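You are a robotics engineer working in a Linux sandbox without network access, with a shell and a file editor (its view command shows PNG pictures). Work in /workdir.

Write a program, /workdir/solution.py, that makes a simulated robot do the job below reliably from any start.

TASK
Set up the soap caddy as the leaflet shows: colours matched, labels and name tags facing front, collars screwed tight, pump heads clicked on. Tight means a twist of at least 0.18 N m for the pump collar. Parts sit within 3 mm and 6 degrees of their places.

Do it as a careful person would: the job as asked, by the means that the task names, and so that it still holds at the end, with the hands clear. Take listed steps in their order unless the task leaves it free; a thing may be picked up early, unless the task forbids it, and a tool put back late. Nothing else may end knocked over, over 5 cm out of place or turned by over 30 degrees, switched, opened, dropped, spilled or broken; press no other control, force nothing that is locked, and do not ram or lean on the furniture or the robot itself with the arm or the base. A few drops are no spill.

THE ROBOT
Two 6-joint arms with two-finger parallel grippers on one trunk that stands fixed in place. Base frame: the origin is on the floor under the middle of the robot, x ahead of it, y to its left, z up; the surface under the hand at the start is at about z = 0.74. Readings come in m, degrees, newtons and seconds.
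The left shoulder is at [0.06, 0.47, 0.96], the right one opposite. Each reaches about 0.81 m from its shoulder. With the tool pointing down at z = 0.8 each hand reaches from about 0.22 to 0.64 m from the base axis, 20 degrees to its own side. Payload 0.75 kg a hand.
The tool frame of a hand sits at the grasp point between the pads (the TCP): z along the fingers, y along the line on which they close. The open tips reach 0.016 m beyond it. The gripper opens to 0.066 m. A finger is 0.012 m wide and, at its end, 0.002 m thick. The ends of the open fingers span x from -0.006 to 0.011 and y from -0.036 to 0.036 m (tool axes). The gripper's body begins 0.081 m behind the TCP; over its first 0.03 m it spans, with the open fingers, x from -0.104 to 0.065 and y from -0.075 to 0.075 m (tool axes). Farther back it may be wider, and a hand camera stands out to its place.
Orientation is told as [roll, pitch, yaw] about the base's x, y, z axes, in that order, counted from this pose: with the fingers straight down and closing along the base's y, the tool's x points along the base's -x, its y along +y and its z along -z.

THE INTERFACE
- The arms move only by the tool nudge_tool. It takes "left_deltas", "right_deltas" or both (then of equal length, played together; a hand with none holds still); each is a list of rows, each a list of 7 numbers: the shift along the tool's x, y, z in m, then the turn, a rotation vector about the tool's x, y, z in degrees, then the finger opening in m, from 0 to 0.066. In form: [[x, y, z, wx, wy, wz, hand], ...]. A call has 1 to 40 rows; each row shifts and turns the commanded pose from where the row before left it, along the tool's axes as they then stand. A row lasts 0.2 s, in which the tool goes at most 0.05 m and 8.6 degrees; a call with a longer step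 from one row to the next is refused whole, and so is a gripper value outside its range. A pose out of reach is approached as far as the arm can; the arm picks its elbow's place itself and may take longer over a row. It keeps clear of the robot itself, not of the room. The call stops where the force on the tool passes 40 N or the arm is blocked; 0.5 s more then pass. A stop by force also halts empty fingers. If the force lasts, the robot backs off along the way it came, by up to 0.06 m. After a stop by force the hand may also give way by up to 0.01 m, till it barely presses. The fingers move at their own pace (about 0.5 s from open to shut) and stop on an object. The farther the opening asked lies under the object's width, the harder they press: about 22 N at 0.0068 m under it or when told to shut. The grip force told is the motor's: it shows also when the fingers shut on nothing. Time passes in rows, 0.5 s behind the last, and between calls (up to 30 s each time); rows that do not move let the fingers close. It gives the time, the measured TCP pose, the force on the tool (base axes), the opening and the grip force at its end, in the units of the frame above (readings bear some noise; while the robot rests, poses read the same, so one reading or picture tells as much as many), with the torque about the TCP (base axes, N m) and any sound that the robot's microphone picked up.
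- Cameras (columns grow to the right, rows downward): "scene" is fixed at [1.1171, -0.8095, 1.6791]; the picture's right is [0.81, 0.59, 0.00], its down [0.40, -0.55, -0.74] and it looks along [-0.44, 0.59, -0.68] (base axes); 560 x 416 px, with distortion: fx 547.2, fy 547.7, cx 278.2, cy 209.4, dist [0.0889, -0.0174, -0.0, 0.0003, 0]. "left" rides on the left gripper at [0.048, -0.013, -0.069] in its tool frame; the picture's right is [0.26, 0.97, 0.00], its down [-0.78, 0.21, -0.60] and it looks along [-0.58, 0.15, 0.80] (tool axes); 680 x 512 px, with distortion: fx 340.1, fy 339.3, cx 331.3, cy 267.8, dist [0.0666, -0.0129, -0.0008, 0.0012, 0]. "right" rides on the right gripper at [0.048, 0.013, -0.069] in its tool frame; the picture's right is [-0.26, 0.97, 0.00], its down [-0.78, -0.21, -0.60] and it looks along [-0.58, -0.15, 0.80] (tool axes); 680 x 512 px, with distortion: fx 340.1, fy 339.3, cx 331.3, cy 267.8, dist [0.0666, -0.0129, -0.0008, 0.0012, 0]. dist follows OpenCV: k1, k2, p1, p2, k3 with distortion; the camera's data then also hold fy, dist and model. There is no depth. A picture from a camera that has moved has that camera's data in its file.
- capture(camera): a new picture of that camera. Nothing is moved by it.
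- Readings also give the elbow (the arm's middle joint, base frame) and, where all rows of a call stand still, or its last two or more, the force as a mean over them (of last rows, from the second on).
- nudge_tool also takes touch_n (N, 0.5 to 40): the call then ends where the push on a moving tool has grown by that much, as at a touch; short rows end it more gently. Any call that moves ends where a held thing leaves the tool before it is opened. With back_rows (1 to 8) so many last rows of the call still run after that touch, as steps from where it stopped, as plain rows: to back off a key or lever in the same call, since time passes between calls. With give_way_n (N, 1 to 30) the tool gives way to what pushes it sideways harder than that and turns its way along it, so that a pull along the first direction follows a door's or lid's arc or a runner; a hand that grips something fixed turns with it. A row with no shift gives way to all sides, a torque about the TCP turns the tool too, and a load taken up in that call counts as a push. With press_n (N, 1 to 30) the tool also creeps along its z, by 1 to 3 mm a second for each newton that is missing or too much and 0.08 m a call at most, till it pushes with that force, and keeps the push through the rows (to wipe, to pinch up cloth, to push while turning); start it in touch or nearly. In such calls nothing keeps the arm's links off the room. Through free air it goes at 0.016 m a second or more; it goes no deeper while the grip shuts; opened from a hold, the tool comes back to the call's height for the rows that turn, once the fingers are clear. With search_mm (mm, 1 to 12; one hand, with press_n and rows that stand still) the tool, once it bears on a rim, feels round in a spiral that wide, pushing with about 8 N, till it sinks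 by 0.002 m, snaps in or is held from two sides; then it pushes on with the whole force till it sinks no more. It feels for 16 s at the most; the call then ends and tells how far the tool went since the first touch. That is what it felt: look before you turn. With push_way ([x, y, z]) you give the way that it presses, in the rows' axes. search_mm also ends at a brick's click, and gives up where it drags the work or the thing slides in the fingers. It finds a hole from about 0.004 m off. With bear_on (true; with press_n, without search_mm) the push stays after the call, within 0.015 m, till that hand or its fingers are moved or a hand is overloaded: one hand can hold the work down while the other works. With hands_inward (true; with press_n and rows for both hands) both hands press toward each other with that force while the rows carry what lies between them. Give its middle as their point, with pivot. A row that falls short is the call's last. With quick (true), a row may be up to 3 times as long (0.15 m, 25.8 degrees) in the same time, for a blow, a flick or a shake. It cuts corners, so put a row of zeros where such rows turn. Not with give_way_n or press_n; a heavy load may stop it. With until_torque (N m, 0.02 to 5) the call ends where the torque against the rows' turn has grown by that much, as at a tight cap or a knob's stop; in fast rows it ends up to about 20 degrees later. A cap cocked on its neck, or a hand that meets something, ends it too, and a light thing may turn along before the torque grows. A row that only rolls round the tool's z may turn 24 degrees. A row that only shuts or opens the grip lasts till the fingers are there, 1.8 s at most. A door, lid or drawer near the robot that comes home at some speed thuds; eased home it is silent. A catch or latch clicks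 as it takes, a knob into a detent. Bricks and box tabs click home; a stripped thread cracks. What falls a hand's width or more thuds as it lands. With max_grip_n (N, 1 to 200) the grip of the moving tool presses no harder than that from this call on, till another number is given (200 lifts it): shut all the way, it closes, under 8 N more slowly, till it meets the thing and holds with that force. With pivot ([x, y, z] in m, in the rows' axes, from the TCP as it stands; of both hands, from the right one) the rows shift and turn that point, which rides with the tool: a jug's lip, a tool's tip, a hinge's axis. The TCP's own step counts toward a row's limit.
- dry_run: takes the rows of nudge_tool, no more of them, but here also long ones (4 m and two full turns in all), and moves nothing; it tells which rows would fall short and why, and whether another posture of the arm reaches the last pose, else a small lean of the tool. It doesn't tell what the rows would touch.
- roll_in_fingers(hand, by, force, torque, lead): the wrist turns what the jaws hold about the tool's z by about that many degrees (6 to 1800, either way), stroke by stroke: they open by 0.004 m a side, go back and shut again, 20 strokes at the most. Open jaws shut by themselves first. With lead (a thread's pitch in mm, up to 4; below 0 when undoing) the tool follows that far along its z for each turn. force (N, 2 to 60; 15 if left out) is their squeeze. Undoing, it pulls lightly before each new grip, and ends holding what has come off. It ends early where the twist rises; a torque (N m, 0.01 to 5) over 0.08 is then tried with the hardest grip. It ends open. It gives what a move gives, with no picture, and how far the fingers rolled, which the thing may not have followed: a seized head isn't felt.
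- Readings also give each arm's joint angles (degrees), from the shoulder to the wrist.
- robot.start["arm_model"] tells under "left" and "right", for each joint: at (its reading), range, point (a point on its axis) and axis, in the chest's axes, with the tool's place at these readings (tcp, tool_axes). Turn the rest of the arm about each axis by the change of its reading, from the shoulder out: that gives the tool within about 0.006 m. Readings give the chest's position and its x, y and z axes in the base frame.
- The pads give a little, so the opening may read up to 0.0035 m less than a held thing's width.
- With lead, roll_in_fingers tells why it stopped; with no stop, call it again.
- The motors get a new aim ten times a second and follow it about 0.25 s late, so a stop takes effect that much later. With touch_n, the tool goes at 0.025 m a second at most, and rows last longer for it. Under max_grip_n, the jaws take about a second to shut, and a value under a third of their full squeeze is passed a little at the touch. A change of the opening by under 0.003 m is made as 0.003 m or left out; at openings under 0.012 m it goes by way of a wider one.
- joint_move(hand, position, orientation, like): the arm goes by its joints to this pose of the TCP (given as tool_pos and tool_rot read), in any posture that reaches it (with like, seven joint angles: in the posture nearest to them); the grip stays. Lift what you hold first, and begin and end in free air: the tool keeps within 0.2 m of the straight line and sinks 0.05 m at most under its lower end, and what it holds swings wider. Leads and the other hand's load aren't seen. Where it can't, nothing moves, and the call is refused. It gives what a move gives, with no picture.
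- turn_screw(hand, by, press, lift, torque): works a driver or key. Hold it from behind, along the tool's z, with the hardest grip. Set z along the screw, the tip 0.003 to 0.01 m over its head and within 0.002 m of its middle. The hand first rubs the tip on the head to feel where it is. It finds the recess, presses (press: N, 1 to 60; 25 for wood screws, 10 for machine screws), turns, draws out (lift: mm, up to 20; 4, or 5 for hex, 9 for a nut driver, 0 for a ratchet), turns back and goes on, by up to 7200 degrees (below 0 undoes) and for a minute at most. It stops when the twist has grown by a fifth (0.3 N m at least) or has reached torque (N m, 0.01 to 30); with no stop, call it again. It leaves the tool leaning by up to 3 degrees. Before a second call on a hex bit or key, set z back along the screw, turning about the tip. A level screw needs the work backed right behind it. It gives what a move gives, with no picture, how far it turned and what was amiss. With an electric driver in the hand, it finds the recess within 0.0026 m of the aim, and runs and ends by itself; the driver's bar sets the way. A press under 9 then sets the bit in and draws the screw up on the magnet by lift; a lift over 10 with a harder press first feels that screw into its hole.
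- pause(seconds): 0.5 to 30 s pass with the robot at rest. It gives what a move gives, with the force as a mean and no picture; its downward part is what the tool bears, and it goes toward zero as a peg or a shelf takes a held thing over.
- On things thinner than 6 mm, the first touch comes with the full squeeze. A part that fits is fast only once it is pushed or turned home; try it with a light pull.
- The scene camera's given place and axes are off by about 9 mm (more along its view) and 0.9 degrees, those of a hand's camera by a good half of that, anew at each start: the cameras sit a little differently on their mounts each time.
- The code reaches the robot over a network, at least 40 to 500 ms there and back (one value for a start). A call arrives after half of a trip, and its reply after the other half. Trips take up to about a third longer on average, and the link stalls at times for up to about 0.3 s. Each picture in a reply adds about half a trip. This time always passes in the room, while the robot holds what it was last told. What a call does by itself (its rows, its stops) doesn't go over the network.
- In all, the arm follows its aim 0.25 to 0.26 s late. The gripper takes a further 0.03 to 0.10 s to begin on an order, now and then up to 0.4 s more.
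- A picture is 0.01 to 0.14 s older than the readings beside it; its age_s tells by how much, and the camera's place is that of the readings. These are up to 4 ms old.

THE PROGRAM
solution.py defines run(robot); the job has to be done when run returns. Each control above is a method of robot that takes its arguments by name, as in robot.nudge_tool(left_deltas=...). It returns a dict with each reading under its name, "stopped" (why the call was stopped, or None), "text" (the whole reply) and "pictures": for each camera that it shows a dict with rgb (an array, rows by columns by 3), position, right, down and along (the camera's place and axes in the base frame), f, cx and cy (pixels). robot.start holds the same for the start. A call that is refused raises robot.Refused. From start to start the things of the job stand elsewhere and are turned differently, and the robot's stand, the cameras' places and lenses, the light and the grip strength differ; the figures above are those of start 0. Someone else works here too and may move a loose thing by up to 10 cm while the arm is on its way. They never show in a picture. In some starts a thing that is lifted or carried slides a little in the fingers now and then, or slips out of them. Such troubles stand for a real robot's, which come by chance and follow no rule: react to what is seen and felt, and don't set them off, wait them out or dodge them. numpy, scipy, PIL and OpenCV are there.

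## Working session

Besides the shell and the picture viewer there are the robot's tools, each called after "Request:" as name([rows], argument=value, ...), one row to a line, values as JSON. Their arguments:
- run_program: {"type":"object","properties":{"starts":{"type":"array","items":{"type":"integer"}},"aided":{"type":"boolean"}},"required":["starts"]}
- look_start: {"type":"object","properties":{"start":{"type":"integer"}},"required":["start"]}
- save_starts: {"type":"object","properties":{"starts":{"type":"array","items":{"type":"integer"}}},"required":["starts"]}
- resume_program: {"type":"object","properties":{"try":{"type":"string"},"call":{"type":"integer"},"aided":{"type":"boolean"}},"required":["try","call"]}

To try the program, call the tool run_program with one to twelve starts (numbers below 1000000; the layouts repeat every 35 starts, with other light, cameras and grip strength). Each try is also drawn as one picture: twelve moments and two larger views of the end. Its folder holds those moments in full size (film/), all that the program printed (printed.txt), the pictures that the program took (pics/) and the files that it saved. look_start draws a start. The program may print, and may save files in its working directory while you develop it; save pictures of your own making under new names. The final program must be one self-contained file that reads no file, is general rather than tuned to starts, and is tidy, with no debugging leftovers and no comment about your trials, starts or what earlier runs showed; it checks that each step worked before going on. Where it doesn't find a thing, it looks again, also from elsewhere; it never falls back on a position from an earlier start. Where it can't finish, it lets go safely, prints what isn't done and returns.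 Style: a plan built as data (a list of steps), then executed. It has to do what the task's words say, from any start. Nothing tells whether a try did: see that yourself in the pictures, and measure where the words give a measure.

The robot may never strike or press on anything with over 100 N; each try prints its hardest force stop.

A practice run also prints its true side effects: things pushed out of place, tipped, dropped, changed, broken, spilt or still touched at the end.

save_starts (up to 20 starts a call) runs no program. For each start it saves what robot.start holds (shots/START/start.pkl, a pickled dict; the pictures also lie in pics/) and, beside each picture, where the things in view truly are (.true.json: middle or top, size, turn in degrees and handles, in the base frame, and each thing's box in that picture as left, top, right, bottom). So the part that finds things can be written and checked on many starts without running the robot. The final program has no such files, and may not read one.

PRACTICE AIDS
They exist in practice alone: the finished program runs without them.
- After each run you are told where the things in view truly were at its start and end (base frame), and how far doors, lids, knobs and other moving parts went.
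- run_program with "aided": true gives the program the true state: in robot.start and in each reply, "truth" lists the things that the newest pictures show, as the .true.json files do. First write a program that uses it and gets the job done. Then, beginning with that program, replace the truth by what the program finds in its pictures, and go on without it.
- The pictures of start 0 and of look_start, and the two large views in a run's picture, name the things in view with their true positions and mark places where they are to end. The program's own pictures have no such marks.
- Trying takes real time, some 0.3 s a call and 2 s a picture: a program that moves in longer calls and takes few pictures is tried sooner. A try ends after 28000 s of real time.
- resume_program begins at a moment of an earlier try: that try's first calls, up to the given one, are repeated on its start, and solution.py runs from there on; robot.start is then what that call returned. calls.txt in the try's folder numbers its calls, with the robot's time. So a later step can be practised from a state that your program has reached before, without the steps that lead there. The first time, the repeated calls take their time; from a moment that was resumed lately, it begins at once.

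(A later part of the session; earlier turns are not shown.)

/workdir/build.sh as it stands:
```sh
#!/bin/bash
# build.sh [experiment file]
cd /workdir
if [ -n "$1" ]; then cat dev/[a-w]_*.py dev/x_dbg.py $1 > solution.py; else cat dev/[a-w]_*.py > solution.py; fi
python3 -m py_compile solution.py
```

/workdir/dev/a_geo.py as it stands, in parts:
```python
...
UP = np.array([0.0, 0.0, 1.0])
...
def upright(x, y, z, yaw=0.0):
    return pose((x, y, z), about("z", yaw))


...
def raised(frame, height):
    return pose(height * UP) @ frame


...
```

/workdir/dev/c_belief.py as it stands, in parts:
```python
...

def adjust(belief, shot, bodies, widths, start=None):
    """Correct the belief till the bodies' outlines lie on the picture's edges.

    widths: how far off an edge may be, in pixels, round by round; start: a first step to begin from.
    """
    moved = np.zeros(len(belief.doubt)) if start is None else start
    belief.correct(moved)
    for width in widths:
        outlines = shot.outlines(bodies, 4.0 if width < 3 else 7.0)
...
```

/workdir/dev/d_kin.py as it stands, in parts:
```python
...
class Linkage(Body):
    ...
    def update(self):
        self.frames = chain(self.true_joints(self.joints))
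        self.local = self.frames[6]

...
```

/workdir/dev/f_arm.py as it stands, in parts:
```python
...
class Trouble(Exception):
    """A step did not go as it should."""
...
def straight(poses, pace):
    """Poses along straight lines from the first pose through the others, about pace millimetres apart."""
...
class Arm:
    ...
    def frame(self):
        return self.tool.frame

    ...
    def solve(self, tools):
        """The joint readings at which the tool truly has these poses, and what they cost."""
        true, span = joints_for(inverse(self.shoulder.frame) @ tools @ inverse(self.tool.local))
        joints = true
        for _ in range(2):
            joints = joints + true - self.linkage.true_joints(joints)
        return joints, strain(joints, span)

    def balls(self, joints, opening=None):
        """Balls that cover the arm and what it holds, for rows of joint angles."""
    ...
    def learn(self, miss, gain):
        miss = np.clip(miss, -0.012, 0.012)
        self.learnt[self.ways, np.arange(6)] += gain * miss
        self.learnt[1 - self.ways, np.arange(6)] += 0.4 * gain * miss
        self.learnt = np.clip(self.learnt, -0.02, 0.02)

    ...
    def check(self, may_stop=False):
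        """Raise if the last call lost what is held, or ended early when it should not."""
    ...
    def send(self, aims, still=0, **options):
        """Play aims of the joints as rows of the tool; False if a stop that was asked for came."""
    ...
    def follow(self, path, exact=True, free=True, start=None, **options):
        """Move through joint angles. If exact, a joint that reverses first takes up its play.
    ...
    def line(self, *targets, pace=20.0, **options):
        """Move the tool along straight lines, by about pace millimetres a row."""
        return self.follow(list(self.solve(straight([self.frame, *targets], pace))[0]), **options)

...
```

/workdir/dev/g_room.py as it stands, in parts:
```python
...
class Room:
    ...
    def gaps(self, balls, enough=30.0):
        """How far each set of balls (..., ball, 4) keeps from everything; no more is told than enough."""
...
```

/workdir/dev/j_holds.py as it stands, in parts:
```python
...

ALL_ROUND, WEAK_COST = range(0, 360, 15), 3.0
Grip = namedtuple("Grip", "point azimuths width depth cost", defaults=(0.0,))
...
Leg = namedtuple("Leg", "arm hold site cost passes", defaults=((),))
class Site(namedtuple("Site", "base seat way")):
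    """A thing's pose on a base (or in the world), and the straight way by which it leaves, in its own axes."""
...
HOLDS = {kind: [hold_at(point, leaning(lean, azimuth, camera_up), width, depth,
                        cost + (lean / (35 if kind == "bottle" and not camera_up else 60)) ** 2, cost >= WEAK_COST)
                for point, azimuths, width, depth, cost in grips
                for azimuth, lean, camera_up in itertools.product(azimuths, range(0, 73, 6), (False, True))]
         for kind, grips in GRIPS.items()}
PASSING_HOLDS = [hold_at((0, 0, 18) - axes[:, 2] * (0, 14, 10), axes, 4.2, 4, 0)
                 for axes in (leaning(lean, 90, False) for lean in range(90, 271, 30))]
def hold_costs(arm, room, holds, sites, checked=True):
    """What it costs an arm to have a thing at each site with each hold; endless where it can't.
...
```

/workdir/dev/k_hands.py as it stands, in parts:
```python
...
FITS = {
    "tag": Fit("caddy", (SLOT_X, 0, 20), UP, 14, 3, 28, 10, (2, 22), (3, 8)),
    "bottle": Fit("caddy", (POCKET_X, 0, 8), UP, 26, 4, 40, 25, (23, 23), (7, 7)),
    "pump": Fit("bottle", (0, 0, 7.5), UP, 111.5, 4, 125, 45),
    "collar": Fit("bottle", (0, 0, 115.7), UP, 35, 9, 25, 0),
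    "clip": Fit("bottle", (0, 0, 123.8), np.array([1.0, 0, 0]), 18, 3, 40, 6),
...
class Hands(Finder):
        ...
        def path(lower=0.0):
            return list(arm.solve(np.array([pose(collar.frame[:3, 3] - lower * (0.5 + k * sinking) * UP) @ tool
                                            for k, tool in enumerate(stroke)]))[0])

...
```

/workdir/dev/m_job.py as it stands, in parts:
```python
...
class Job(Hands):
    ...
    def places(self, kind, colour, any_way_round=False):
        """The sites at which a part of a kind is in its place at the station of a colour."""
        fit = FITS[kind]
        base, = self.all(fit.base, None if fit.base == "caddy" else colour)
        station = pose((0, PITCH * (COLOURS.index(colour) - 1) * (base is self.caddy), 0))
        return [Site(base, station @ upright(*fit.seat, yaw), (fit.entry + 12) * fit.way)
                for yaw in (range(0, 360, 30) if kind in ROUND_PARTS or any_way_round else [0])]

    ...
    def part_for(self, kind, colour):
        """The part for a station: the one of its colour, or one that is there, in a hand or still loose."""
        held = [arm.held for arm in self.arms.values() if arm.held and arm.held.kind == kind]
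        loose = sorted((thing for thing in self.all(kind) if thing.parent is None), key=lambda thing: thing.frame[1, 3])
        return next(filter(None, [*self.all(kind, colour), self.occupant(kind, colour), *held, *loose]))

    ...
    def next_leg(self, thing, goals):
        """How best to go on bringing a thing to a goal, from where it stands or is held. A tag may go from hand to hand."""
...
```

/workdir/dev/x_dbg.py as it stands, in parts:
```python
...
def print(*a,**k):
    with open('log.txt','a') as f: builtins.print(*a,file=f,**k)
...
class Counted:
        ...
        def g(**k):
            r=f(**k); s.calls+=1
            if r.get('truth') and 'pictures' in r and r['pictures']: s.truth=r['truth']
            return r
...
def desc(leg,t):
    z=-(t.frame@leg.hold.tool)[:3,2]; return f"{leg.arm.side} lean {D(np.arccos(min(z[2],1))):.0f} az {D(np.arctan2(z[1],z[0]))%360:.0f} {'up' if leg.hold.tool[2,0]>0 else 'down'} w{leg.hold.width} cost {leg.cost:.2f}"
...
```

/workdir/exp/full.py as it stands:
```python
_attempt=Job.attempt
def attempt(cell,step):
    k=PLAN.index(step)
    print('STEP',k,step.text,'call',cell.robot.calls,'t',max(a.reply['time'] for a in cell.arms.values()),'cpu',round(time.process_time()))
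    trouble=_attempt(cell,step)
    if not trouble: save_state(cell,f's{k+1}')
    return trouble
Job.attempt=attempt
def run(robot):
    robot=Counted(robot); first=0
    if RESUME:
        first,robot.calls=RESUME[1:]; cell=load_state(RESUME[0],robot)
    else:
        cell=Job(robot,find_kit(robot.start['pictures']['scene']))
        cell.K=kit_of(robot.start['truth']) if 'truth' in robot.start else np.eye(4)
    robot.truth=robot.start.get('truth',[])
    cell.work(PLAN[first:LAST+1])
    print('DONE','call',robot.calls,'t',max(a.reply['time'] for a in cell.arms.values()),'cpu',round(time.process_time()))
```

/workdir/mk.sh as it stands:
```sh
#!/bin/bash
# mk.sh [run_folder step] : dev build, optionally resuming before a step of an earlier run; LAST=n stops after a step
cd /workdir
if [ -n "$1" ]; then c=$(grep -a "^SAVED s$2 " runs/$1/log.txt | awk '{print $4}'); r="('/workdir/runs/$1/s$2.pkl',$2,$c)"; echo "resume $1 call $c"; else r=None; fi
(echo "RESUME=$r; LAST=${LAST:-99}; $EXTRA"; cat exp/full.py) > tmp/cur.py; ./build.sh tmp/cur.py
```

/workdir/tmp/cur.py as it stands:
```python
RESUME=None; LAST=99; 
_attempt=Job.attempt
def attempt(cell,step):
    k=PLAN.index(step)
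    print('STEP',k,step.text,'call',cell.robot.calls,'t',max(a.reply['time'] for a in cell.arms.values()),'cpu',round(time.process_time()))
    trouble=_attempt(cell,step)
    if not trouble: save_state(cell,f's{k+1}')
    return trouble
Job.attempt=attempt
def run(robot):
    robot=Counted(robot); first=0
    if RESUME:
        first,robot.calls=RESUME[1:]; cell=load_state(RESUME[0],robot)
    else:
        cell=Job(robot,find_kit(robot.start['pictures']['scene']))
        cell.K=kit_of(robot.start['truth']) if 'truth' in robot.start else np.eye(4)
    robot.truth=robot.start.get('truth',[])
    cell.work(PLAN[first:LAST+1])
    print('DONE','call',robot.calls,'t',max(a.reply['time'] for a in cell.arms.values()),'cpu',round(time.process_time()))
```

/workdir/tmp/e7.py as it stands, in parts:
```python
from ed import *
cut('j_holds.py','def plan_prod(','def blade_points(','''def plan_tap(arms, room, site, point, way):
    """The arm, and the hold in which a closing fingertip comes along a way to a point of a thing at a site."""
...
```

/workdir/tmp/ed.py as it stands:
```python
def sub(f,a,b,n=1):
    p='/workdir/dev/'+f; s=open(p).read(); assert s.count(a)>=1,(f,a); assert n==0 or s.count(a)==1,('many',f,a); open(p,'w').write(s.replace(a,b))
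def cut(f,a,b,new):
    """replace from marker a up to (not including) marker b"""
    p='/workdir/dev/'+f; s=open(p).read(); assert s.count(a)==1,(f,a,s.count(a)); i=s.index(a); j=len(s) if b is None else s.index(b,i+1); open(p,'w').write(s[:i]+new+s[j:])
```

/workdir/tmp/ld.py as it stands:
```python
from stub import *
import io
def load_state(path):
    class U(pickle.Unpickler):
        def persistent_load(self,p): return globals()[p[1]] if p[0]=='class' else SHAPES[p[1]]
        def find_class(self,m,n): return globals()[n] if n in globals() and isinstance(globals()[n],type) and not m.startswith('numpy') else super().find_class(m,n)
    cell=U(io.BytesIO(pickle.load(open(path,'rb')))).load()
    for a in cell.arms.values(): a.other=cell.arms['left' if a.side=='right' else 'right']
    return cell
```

```bash
cd /workdir/tmp && cat ../dev/f_arm.py && cat ../dev/d_kin.py
```

```text
# ---------------------------------------------------------------------- moving a soft arm

HINDRANCES, LINK_BALLS = ("out of reach", "leant on something"), 12


class Trouble(Exception):
    """A step did not go as it should."""


def between(start, end, share):
    return shifted(start, share * step_between(start, end))


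def straight(poses, pace):
    """Poses along straight lines from the first pose through the others, about pace millimetres apart."""
    path = []
    for start, end in zip(poses, poses[1:]):
        step = step_between(start, end)
        count = int(max(size(step[:3]), 200 * size(step[3:])) / pace) + 1
        path += [between(start, end, (k + 1) / count) for k in range(count)]


class Arm:
    """One arm. Its joints trail their aims by an amount that depends on the way they last moved, so
    every aim is set ahead by that lag, and the lag is learnt from the readings."""

    LAG = np.radians([[0.1, 0.65, 0.55, 0.12, 0.25, 0.12], [-0.1, -0.35, 0.1, -0.12, -0.1, -0.12]])
    STIFFNESS = np.array([80.0, 220.0, 200.0, 50.0, 50.0, 10.0]) * 1000

    def __init__(self, robot, belief, stand, side):
        self.robot, self.side = robot, side
        self.other = self.held = self.hold = self.free_spot = None
        self.reply, self.joints = robot.start, read_joints(side, robot.start)
        self.aim, self.ways, self.learnt = self.joints, np.zeros(6, int), np.zeros((2, 6))
        self.opening, self.width = OPEN, 1000 * robot.start[side + "_gripper_width"]
        self.shoulder = Body(belief, stand, shoulder_of(side), spread(6, 0.5))
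        self.linkage = Linkage(belief, self.shoulder, self.joints)
        self.tool = Body(belief, self.linkage, np.eye(4), spread(1, 0.3), fingers(self.width))
        self.palm = Body(belief, self.tool, np.eye(4), np.zeros((0, 0)), PALM)
        view = View(robot.start["pictures"][side])
        stated = inverse(read_tool(side, robot.start)) @ view.stated
        self.camera = Body(belief, self.tool, fit_mount(view, stated, self.width)[0], spread(0.2, 0.06))

    @property
    def frame(self):
        return self.tool.frame

    @property
    def berth(self):
        """How far the arm should keep from things on its way: the farther, the less sure its own place is."""
        return 12 + 1.5 * self.tool.doubt_against(None)

    def solve(self, tools):
        """The joint readings at which the tool truly has these poses, and what they cost."""
        true, span = joints_for(inverse(self.shoulder.frame) @ tools @ inverse(self.tool.local))
        joints = true
        for _ in range(2):
            joints = joints + true - self.linkage.true_joints(joints)
        return joints, strain(joints, span)

    def balls(self, joints, opening=None):
        """Balls that cover the arm and what it holds, for rows of joint angles."""
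        frames = [self.shoulder.frame @ frame for frame in chain(self.linkage.true_joints(joints))]
        hand = hand_balls(self.width if opening is None else opening)
        if self.held and opening is None:
            skin = skin_of(self.held.kind, self.held.local)
            hand = np.vstack([hand, np.c_[skin, np.full(len(skin), 2.0)]])
        parts = [(frames[1], [(x, 0, 0, 58) for x in (180, 240, 300)]),
                 (frames[2], [(x, 0, 0, 42) for x in range(60, 301, 30)]), (frames[6] @ self.tool.local, hand)]
        return np.concatenate([np.concatenate([
            np.array(balls)[:, :3] @ frame[:, :3, :3].transpose(0, 2, 1) + frame[:, None, :3, 3],
            np.tile(np.array(balls)[:, 3:], (len(joints), 1, 1))], -1) for frame, balls in parts], 1)

    def lag(self, joints, ways):
        """How far each joint rests from its aim after moving down (way 0) or up (way 1)."""
        frames = chain(joints)
        heading = frames[0][:3, 0]
        load = heading @ (0.006 * frames[2] + 0.0105 * frames[4] + 0.004 * frames[6])[:3, 3]
        lag = self.LAG + self.learnt
        lag[:, 1] += np.radians([0.16, 0.1]) * load
        return lag[ways, np.arange(6)]

    def learn(self, miss, gain):
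        miss = np.clip(miss, -0.012, 0.012)
        self.learnt[self.ways, np.arange(6)] += gain * miss
        self.learnt[1 - self.ways, np.arange(6)] += 0.4 * gain * miss
        self.learnt = np.clip(self.learnt, -0.02, 0.02)

    def note(self, reply):
        for arm in (self, self.other):
            arm.reply, arm.width = reply, 1000 * reply[arm.side + "_gripper_width"]
            arm.tool.shape = fingers(arm.width)
            arm.joints = read_joints(arm.side, reply)
            arm.linkage.moved_to(arm.joints)

    def check(self, may_stop=False):
        """Raise if the last call lost what is held, or ended early when it should not."""
        cut_short = self.reply["stopped"] or next((words for words in HINDRANCES if words in self.reply["text"]), None)
        if cut_short:
            self.aim = self.joints
        if self.held and not self.opening and self.width < 0.4 * self.hold.width:
            raise Trouble(f"the {self.held} slipped out of the fingers")
        if cut_short and not may_stop:
            raise Trouble(f"the {self.side} arm was held up: {cut_short}")
        return not cut_short

    def send(self, aims, still=0, **options):
        """Play aims of the joints as rows of the tool; False if a stop that was asked for came."""
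        rows, last = [], chain(self.aim)[6]
        for aim in aims:
            target = chain(aim)[6]
            step = step_between(np.eye(4), inverse(last) @ target)
            count = int(max(size(step[:3]) / 48, np.degrees(size(step[3:])) / 8.4)) + 1
            start = last
            for k in range(count):
                now = between(start, target, (k + 1) / count)
                step = step_between(np.eye(4), inverse(last) @ now)
                rows.append(np.r_[step[:3] / 1000, np.degrees(step[3:]), self.opening / 1000].tolist())
                last = now
        rows += [[0.0] * 6 + [self.opening / 1000]] * still
        self.aim = aims[-1] if aims else self.aim
        for first in range(0, len(rows), 40):
            self.note(self.robot.nudge_tool(**{self.side + "_deltas": rows[first:first + 40]}, **options))
            if not self.check(may_stop="until_torque" in options):
                return False
        return True

    def follow(self, path, exact=True, free=True, start=None, **options):
        """Move through joint angles. If exact, a joint that reverses first takes up its play.
        free: nothing is touched, so that what is missed at the end is lag."""
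        aims, last, moved = [], self.joints if start is None else start, np.zeros(6, bool)
        self.asked = path[-1]
        for joints in path:
            if (joints < LIMITS[0]).any() or (joints > LIMITS[1]).any() or np.abs(joints - last).max() > 0.5:
                raise Trouble(f"the {self.side} arm cannot go that way")
            moving = np.abs(joints - last) > np.radians(0.01)
            ways = np.where(moving, joints > last, self.ways).astype(int)
            lag = self.lag(joints, ways)
            if exact and (ways != self.ways)[:3].any():
                aims.append(last - lag)
            aims.append(joints - lag)
            last, self.ways, moved = np.where(moving, joints, last), ways, moved | moving
        arrived = self.send(aims, still=int(exact), **options)
        if arrived and free:
            self.learn((self.joints - path[-1]) * moved, 0.6)
        return arrived

    def fly(self, path):
        """Follow a route through free air, and remember where it ends as a spot to come back to."""
        self.free_spot = None
        self.follow(path, exact=False)
        self.free_spot = carry(self.frame, FINGERTIP)

    def back_out(self):
        """Draw the hand back to where it came from, or else lift it."""
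        shift = 30 * UP if self.free_spot is None else self.free_spot - carry(self.frame, FINGERTIP)
        if size(shift) > 3:
            self.line(pose(shift) @ self.frame, pace=8, free=False)

    def miss(self, target, point):
        """The step that would bring the tool to a pose, about a point of the tool."""
        return step_between(self.frame @ pose(point), target @ pose(point))

    def line(self, *targets, pace=20.0, **options):
        """Move the tool along straight lines, by about pace millimetres a row."""
        return self.follow(list(self.solve(straight([self.frame, *targets], pace))[0]), **options)

    def reach(self, target, within, point=FINGERTIP):
        """Go straight to a pose nearby, and correct what is missed."""
        for _ in range(3):
            self.line(target, pace=6)
            if size(self.miss(target, point)[:3]) < within:
                return

    def glide(self, *targets, pace=2.0):
        """Go on slowly in touch with something: from the pose last asked for, not from the one reached."""
        start = self.shoulder.frame @ chain(self.linkage.true_joints(self.asked))[6] @ self.tool.local
        self.follow(list(self.solve(straight([start, *targets], pace))[0]), free=False, start=self.asked)

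    def grip(self, opening):
        self.opening = float(opening)
        self.send([], still=1)

    def aim_at(self, aim):
        """Give the joints an absolute aim nearby: it is met more exactly than the end of a row."""
        if np.abs(aim - self.joints).max() > 0.35:
            raise Trouble(f"the {self.side} arm is far from where it should be")
        tool, sign = shoulder_of(self.side) @ chain(aim)[6], SIGN[self.side]
        try:
            reply = self.robot.joint_move(
                hand=self.side, position=(tool[:3, 3] / 1000).tolist(),
                orientation=Rotation.from_matrix(tool[:3, :3] @ TOOL_DOWN).as_euler("xyz", degrees=True).tolist(),
                like=np.insert(np.degrees(aim) * [sign, 1, 1, sign, 1, sign], 2, 0).tolist())
        except self.robot.Refused:
            self.send([aim], still=1)
        else:
            self.aim = aim
            self.note(reply)
            self.check()

    def relax(self):
        """Aim at where the arm is, so that it presses on nothing."""
        self.aim_at(self.joints - self.lag(self.joints, np.zeros(6, int)) / 2
                    - self.lag(self.joints, np.ones(6, int)) / 2)

    def twist(self):
        """The torque against a clockwise turn about the vertical, from the last joint: it has the least friction."""
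        axis = read_tool(self.side, self.reply)[:3, 2]
        return self.reply[self.side + "_moment"] @ axis / axis[2]

    def give(self, joints, force, point):
        """How far the joints yield when a point of the tool pushes with a force (world axes)."""
        frames = chain(joints)
        force = self.shoulder.frame[:3, :3].T @ force
        return jacobian(frames).T @ np.r_[force, np.cross(frames[6][:3, :3] @ point, force)] / self.STIFFNESS

    def press(self, target, force=np.zeros(3), point=FINGERTIP):
        """Go on to a pose, so as to push there with a force."""
        joints = self.solve(target)[0]
        self.aim_at(joints - self.lag(joints, self.ways) + self.give(joints, force, point))

    def shove(self, target, point):
        """Go straight to a pose against friction, pushing the harder along the way the more the tool trails."""
        start, way, force = self.frame, self.miss(target, point)[:3], 7.0
        count = int(size(way) / 10) + 1
        self.ways = (self.solve(target)[0] > self.joints).astype(int)
        for k in range(1, count + 5):
            goal = between(start, target, min(k / count, 1))
            joints, last = self.solve(goal)[0], self.aim
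            aim = joints - self.lag(joints, self.ways) + self.give(joints, force * unit(way), point)
            self.send([last + share * (aim - last) for share in (0.33, 0.67, 1)], still=1)
            behind = self.miss(goal, point)[:3] @ unit(way)
            if k >= count and behind < 2:
                return
            force = np.clip(force + 0.5 * behind, 0, 20)


# ---------------------------------------------------------------------- the arms' geometry

SIGN = {"right": 1, "left": -1}
UPPER_ARM, FOREARM, HAND = 305.94, 300.0, 199.7
ELBOW_BEND = np.radians(78.69)
JOINT_AXIS = (2, 1, 1, 0, 1, 0)
LIMITS = np.radians([[-110, -104, 2, -175, 0, -175], [110, 70, 150, 175, 126, 175]])
LONGEST_SPAN = 600.0
TOOL_DOWN = np.diag([-1.0, 1.0, -1.0])
TOOL_IN_LINK = pose((HAND, 0, 0), about("y", 90))


def chain(joints):
    """The frames of the six links and of the tool, from the shoulder, for one set of angles or many."""
    angles = np.moveaxis(joints + np.array([0, -ELBOW_BEND, ELBOW_BEND - np.pi / 2, 0, 0, 0]), -1, 0)
    frames = [np.eye(4)]
    for angle, axis, length in zip(angles, JOINT_AXIS, (0, 0, UPPER_ARM, FOREARM, 0, 0)):
        link = np.tile(pose((length, 0, 0)), np.shape(angle) + (1, 1))
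        a, b = (axis + 1) % 3, (axis + 2) % 3
        link[..., a, a] = link[..., b, b] = np.cos(angle)
        link[..., b, a], link[..., a, b] = np.sin(angle), -np.sin(angle)
        frames.append(frames[-1] @ link)
    return frames[1:] + [frames[-1] @ TOOL_IN_LINK]


def jacobian(frames):
    """How the joints shift the tool (rows 0-2) and turn it (rows 3-5)."""
    axes = np.array([frame[:3, axis] for frame, axis in zip(frames, JOINT_AXIS)])
    return np.c_[np.cross(axes, frames[6][:3, 3] - np.array([frame[:3, 3] for frame in frames[:6]])), axes].T


def joints_for(tools):
    """The joint angles for tool poses (from the shoulder), and the distances to the wrist that they ask for."""
    wrist = tools[..., :3, 3] - HAND * tools[..., :3, 2]
    span = np.linalg.norm(wrist, axis=-1)
    reach = np.clip(span, 100, UPPER_ARM + FOREARM - 1e-3)
    waist, slope = np.arctan2(wrist[..., 1], wrist[..., 0]), np.arcsin(wrist[..., 2] / span)
    upper = slope + np.arccos((UPPER_ARM ** 2 + reach ** 2 - FOREARM ** 2) / (2 * UPPER_ARM * reach))
    lower = slope - np.arccos((FOREARM ** 2 + reach ** 2 - UPPER_ARM ** 2) / (2 * FOREARM * reach))
    along = np.stack([np.cos(waist) * np.cos(lower), np.sin(waist) * np.cos(lower), np.sin(lower)], -1)
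    across = np.stack([-np.sin(waist), np.cos(waist), 0 * waist], -1)
    hand = np.stack([along, across, np.cross(along, across)], -2) @ tools[..., :3, :3] @ TOOL_IN_LINK[:3, :3].T
    shoulder = ELBOW_BEND - upper
    return np.stack([waist, shoulder, np.pi / 2 - shoulder - lower, np.arctan2(hand[..., 1, 0], -hand[..., 2, 0]),
                     np.arccos(np.clip(hand[..., 0, 0], -1, 1)), np.arctan2(hand[..., 0, 1], hand[..., 0, 2])],
                    -1), span


def strain(joints, span):
    """A cost that grows toward the joints' limits and the stretched arm, and is endless too near them."""
    room = np.degrees(np.minimum(joints - LIMITS[0], LIMITS[1] - joints)) / [8, 2.5, 5, 7, 10, 7]
    cost = (np.maximum(3 - room, 0) ** 2).sum(-1) / 4 + np.maximum(span - 565, 0) ** 2 / 1200
    return np.where((room.min(-1) > 1) & (span < LONGEST_SPAN), cost, np.inf)


def leaning(tilt, azimuth, camera_up):
    """Tool axes with the wrist tilted away from the vertical, toward an azimuth (degrees)."""
    return about("z", azimuth - 180) @ about("y", -tilt) @ TOOL_DOWN @ about("z", 180 if camera_up else 0)


def shoulder_of(side):
    return pose((60, -470 * SIGN[side], 960))


def read_tool(side, reply):
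    turn = Rotation.from_euler("xyz", reply[side + "_tool_rot"], degrees=True).as_matrix()
    return pose(1000 * np.array(reply[side + "_tool_pos"]), turn @ TOOL_DOWN)


def read_joints(side, reply):
    """Joint angles from a reply, sharpened by its finer reading of the tool's pose."""
    sign = SIGN[side]
    joints = np.radians(np.array(reply[side + "_joint angles"])[[0, 1, 3, 4, 5, 6]] * [sign, 1, 1, sign, 1, sign])
    frames = chain(joints)
    miss = step_between(frames[6], inverse(shoulder_of(side)) @ read_tool(side, reply))
    weight = np.repeat([0.012, 1.0], 3)
    rows = np.vstack([jacobian(frames) * weight[:, None], np.eye(6)])
    return joints + np.linalg.lstsq(rows, np.r_[miss * weight, np.zeros(6)], rcond=None)[0]


class Linkage(Body):
    """An arm's end in its shoulder's frame. What is estimated are the errors of the joints' readings:
    a constant, a sine and a cosine of the angle, and a slack that changes as the joint moves."""

    SLACK = np.radians([0.03, 0.04, 0.06, 0.2, 0.25, 0.1])

    def __init__(self, belief, shoulder, joints):
        sigmas = np.r_[np.radians([1, 1, 1, 2.5, 2.5, 2.5] + [0.3] * 12), self.SLACK]
        self.joints, self.errors, self.belief, self.parent = joints, np.zeros(24), belief, shoulder
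        self.update()
        belief.add(self, np.diag(sigmas ** 2))

    @staticmethod
    def terms(joints):
        return np.stack([np.ones_like(joints), np.sin(joints), np.cos(joints), np.ones_like(joints)], -2)

    def true_joints(self, joints):
        return joints + (self.terms(joints) * self.errors.reshape(4, 6)).sum(-2)

    def update(self):
        self.frames = chain(self.true_joints(self.joints))
        self.local = self.frames[6]

    def correct(self, step):
        self.errors = self.errors + step
        self.update()

    def own_rows(self):
        return (jacobian(self.frames)[:, None] * self.terms(self.joints)).reshape(6, 24)

    def moved_to(self, joints):
        memory = np.exp(-np.degrees(np.abs(joints - self.joints)) / 3 - 0.01)
        span = slice(self.span.stop - 6, self.span.stop)
        rows = np.zeros((6, len(self.belief.doubt)))
        rows[:, span] = np.diag(memory)
        self.belief.rewrite(span, rows, np.diag((1 - memory ** 2) * self.SLACK ** 2))
        self.joints, self.errors = joints, self.errors * np.r_[np.ones(18), memory]
        self.update()


# ---------------------------------------------------------------------- the gripper and its camera

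OPEN = 66.0
FINGERTIP = np.array([3.5, 0.0, 15.8])
BLADE = ((-60, 7.1, 33.6, -27.8, 24.1), (15.8, 0, 2.3, -1.4, 8.36))
KNUCKLE = ((-66, 7.9, 31, 0, 26), (-46, 5.8, 27, 0, 26), (-38, 5, 25, 0, 22.5), (-32, 4.4, 22, 0, 17))
PALM = Shape([box(-26, 20, -76, 76, -100, -66), box(-120, -20, -25, 25, -140, -92), box(20, 70, -25, 25, -110, -66),
              box(-32, 32, -32, 32, -240, -100)])


def fingers(opening, pieces=(BLADE, KNUCKLE)):
    """Both fingers in the tool's frame. A piece lists sections: z, inner and outer y, low and high x."""
    return Shape([[[(x, way * (opening / 2 + y), z)
                    for x, y in [(high, outer), (0.8 * low, outer), (low, inner), (high, inner)][::way]]
                   for z, inner, outer, low, high in piece] for piece in pieces for way in (1, -1)])


def hand_balls(opening):
    """Balls that cover a hand and the room that it needs: x, y, z in the tool's frame, and the radius."""
    balls = [(x, y, -85, 16) for x in (-11, 4) for y in range(-60, 61, 20)]
    balls += [(55, 10, -79, 15), (55, -10, -79, 15), (35, 0, -100, 20), (-45, 0, -120, 22), (-70, 0, -125, 22),
              (-98, 0, -115, 28), (-5, 0, -112, 32), (0, 0, -145, 30), (0, 0, -175, 30)]
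    for z in (14.5, 9, 3, -5, -15, -28, -43, -58):
        inner, outer, low, high = [np.interp(z, *np.array(BLADE)[:, [0, k]].T) for k in (1, 2, 3, 4)]
        radius = (outer - inner) / 2
        balls += [(x, way * (opening + inner + outer) / 2, z, radius) for way in (1, -1)
                  for x in np.linspace(low + 0.6 * radius, high - 0.6 * radius, 3)]
    balls = np.array(balls)
    balls[:, 3] += 1.0 + 0.04 * (FINGERTIP[2] - balls[:, 2])
    return balls


def fit_mount(view, stated, opening):
    """Where a hand's camera truly sits in the tool's frame, from the open fingers that it sees."""
    belief = Belief()
    blades = Body(belief, None, np.eye(4), spread(0, 0), fingers(opening, [BLADE]), -BRIGHT)
    knuckles = Body(belief, None, np.eye(4), spread(0, 0), fingers(opening, [KNUCKLE]))
    camera = Body(belief, None, stated, spread(6, 0.35))
    shot = Shot(view, camera, [(knuckles, 3.0)])
    outline = shot.outline(blades, spacing=9.0)
    shifts = np.stack(np.meshgrid(*[np.linspace(-most, most, 31) for most in (17, 17, 30)]), -1).reshape(-1, 3)
    score = outline.scores(view.project(outline.seen - shifts[:, None]), 3.0) * (1 - shifts ** 2 @ (4e-4, 4e-4, 1e-4))
    start = np.zeros(len(belief.doubt))
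    start[camera.span][:3] = stated[:3, :3] @ shifts[score.argmax()]
    adjust(belief, shot, [blades], (8, 6, 4, 3, 2, 1.5, 1), start)
    return camera.frame, shot.outline(blades).match()
```

```bash
cd /workdir/tmp && cat > t5.py <<'EOF'
from ld import *
for s,st,kind,col,x,y,a in((230,25,'head','teal',138,180,52),(228,25,'head','teal',91,179,16),(242,21,'clip','purple',82,-184,-53),(237,25,'head','teal',185,238,-81),(233,15,'collar','teal',-36,218,0),(233,15,'collar','teal',-50,260,0),(229,21,'clip','purple',149,-181,28)):
    cell=load_state(f'/workdir/runs/069_start{s}/s{st}.pkl'); t=cell.part_for(kind,col); t.local=upright(x,y,4,a)
    room=cell.room(without=[t]); site=Site(None,t.local,FITS[kind].lift*UP); out=[]
    for arm in cell.arms.values():
        H=HOLDS[kind]; c=hold_costs(arm,room,H,[site],False)[0]
        for k in np.flatnonzero(np.isfinite(c)):
            q=arm.solve(np.array([site.frame@H[k].tool,raised(site.frame@H[k].tool,25)]))[0]; B=arm.balls(q,H[k].opening).reshape(-1,4); g=room.gaps(B[:,None]); j=g.argmin()
            g2=room.gaps(arm.balls(q,H[k].width+8)).min()
            out.append((g[j].round(1),g2.round(1),B[j].round(),desc(Leg(arm,H[k],site,c[k]),t)))
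    print(s,kind,x,y,a,*sorted(out,key=lambda o:-o[0])[:2],*sorted(out,key=lambda o:-o[1])[:1],sep='\n    ')
EOF
python3 t5.py
```

```text
230
    head
    138
    180
    52
    (np.float64(-2.4), np.float64(-1.4), array([146., 159.,   8.,   2.]), 'l48d:0.6')
    (np.float64(-2.6), np.float64(-1.1), array([145., 159.,   8.,   2.]), 'l42d:0.5')
    (np.float64(-3.6), np.float64(0.5), array([138., 158.,   9.,   2.]), 'l24d:1.4')
228
    head
    91
    179
    16
    (np.float64(-1.5), np.float64(1.8), array([ 82., 159.,  11.,   2.]), 'l36d:2.0')
    (np.float64(-1.7), np.float64(1.3), array([ 81., 159.,  11.,   2.]), 'l30d:1.3')
    (np.float64(-1.5), np.float64(1.8), array([ 82., 159.,  11.,   2.]), 'l36d:2.0')
242
    clip
    82
    -184
    -53
    (np.float64(-2.5), np.float64(0.9), array([  81., -159.,   10.,    2.]), 'r36d:3.6')
    (np.float64(-2.6), np.float64(0.7), array([  74., -159.,   11.,    4.]), 'r42d:3.5')
    (np.float64(-2.7), np.float64(1.0), array([  81., -159.,   10.,    2.]), 'r30u:4.5')
237
    head
    185
    238
    -81
    (np.float64(-1.3), np.float64(-3.6), array([201., 254.,   8.,   2.]), 'l36d:0.8')
    (np.float64(-1.7), np.float64(-3.2), array([201., 254.,   8.,   2.]), 'l30u:1.5')
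    (np.float64(-3.4), np.float64(-1.3), array([197., 257.,   8.,   2.]), 'l42d:1.5')
233
    collar
    -36
    218
    0
    (np.float64(-7.4), np.float64(-7.7), array([-36., 262., 111.,  17.]), 'l18d:0.5')
    (np.float64(-8.1), np.float64(-8.1), array([-33., 306., 110.,  21.]), 'l42u:0.9')
    (np.float64(-7.4), np.float64(-7.7), array([-36., 262., 111.,  17.]), 'l18d:0.5')
233
    collar
    -50
    260
    0
    (np.float64(-5.7), np.float64(-5.7), array([-35., 304., 110.,  17.]), 'l30d:1.3')
    (np.float64(-6.0), np.float64(-6.0), array([-131.,  327.,   14.,   20.]), 'l60d:2.2')
    (np.float64(-5.7), np.float64(-5.7), array([-35., 304., 110.,  17.]), 'l30d:1.3')
229
    clip
    149
    -181
    28
```

```bash
cd /workdir/tmp && cat > e11.py <<'EOF'
from ed import *
sub('j_holds.py','''PASSING_HOLDS =''','''HOLDS.update({kind: HOLDS[kind] + [hold._replace(opening=hold.width + 9, cost=hold.cost + NARROW_COST)
                                   for hold in HOLDS[kind]] for kind in ("collar", "clip", "head")})
PASSING_HOLDS =''')
sub('j_holds.py','''ALL_ROUND, WEAK_COST = range(0, 360, 15), 3.0''','''ALL_ROUND, WEAK_COST, NARROW_COST = range(0, 360, 15), 3.0, 2.5''')
sub('f_arm.py','''    def check(self, may_stop=False):
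        """Raise if the last call lost what is held, or ended early when it should not."""''','''    def check(self):
        """Raise if the last call lost what is held, or ended early."""''')
sub('f_arm.py','''        if cut_short and not may_stop:
            raise Trouble(f"the {self.side} arm was held up: {cut_short}")
        return not cut_short
''','''        if cut_short:
            raise Trouble(f"the {self.side} arm was held up: {cut_short}")
''')
sub('f_arm.py','''    def send(self, aims, still=0, **options):
        """Play aims of the joints as rows of the tool; False if a stop that was asked for came."""''','''    def send(self, aims, still=0):
        """Play aims of the joints as rows of the tool, and so many rows that stand still after them."""''')
sub('f_arm.py','''rows[first:first + 40]}, **options))
            if not self.check(may_stop="until_torque" in options):
                return False
        return True
''','''rows[first:first + 40]}))
            self.check()
''')
sub('f_arm.py','''start=None, **options):''','''start=None):''')
sub('f_arm.py','''        arrived = self.send(aims, still=int(exact), **options)
        if arrived and free:
            self.learn((self.joints - path[-1]) * moved, 0.6)
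        return arrived
''','''        self.send(aims, still=int(exact))
        if free:
            self.learn((self.joints - path[-1]) * moved, 0.6)
''')
sub('f_arm.py','''    def line(self, *targets, pace=20.0, **options):''','''    def line(self, *targets, pace=20.0, free=True):''')
sub('f_arm.py','''        return self.follow(list(self.solve(straight([self.frame, *targets], pace))[0]), **options)''','''        self.follow(list(self.solve(straight([self.frame, *targets], pace))[0]), free=free)''')
sub('f_arm.py','''self.aim, self.ways, self.learnt = self.joints, np.zeros(6, int), np.zeros((2, 6))''','''self.aim = self.asked = self.joints
        self.ways, self.learnt = np.zeros(6, int), np.zeros((2, 6))''')
EOF
python3 e11.py; cd ..; grep -n "exact=\|\.line(.*exact" dev/*.py; ./mk.sh; cd tmp; cat > t6.py <<'EOF'
from ld import *
import time
for s,st,kind,col,x,y,a in((230,25,'head','teal',138,180,52),(228,25,'head','teal',91,179,16),(242,21,'clip','purple',82,-184,-53),(237,25,'head','teal',185,238,-81),(229,21,'clip','purple',149,-181,28),(229,21,'clip','purple',130,-205,0),(221,21,'clip','purple',130,-205,0),(224,21,'clip','purple',130,-205,0),(224,25,'head','teal',115,205,15),(230,25,'head','teal',115,205,15)):
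    cell=load_state(f'/workdir/runs/069_start{s}/s{st}.pkl'); t=cell.part_for(kind,col); t.local=upright(x,y,4,a); t0=time.time()
    l=cell.next_leg(t,cell.places(kind,col)); print(s,kind,desc(l,t),l.hold and l.hold.opening-l.hold.width,l.site.frame[:3,3].round(),round(time.time()-t0,1))
EOF
python3 t6.py
```

```text
dev/f_arm.py:129:    def follow(self, path, exact=True, free=True, start=None):
dev/f_arm.py:151:        self.follow(path, exact=False)
230 head l30d:7.8 9.0 [ -54. -106.  145.] 0.2
228 head l36d:6.2 9.0 [-53. -42. 145.] 0.3
242 clip r36u:17.1 9.0 [ -10. -315.    4.] 2.7
237 head l36d:6.7 18.0 [-10. 280.   4.] 0.2
229 clip NONE None [-51.  87. 132.] 0.1
229 clip r48d:7.5 17.999999999999996 [-49. -57. 132.] 1.2
221 clip r48d:3.6 17.999999999999996 [-49.  35. 132.] 0.3
224 clip r42d:3.4 17.999999999999996 [-53.  36. 132.] 0.4
224 head l36d:2.0 18.0 [ -48. -108.  145.] 0.0
230 head l36d:1.3 18.0 [ -54. -106.  145.] 0.0
```

```bash
cd /workdir && rm -rf dev_bak9 && cp -r dev dev_bak9 && ./mk.sh
```

```text
(no output)
```

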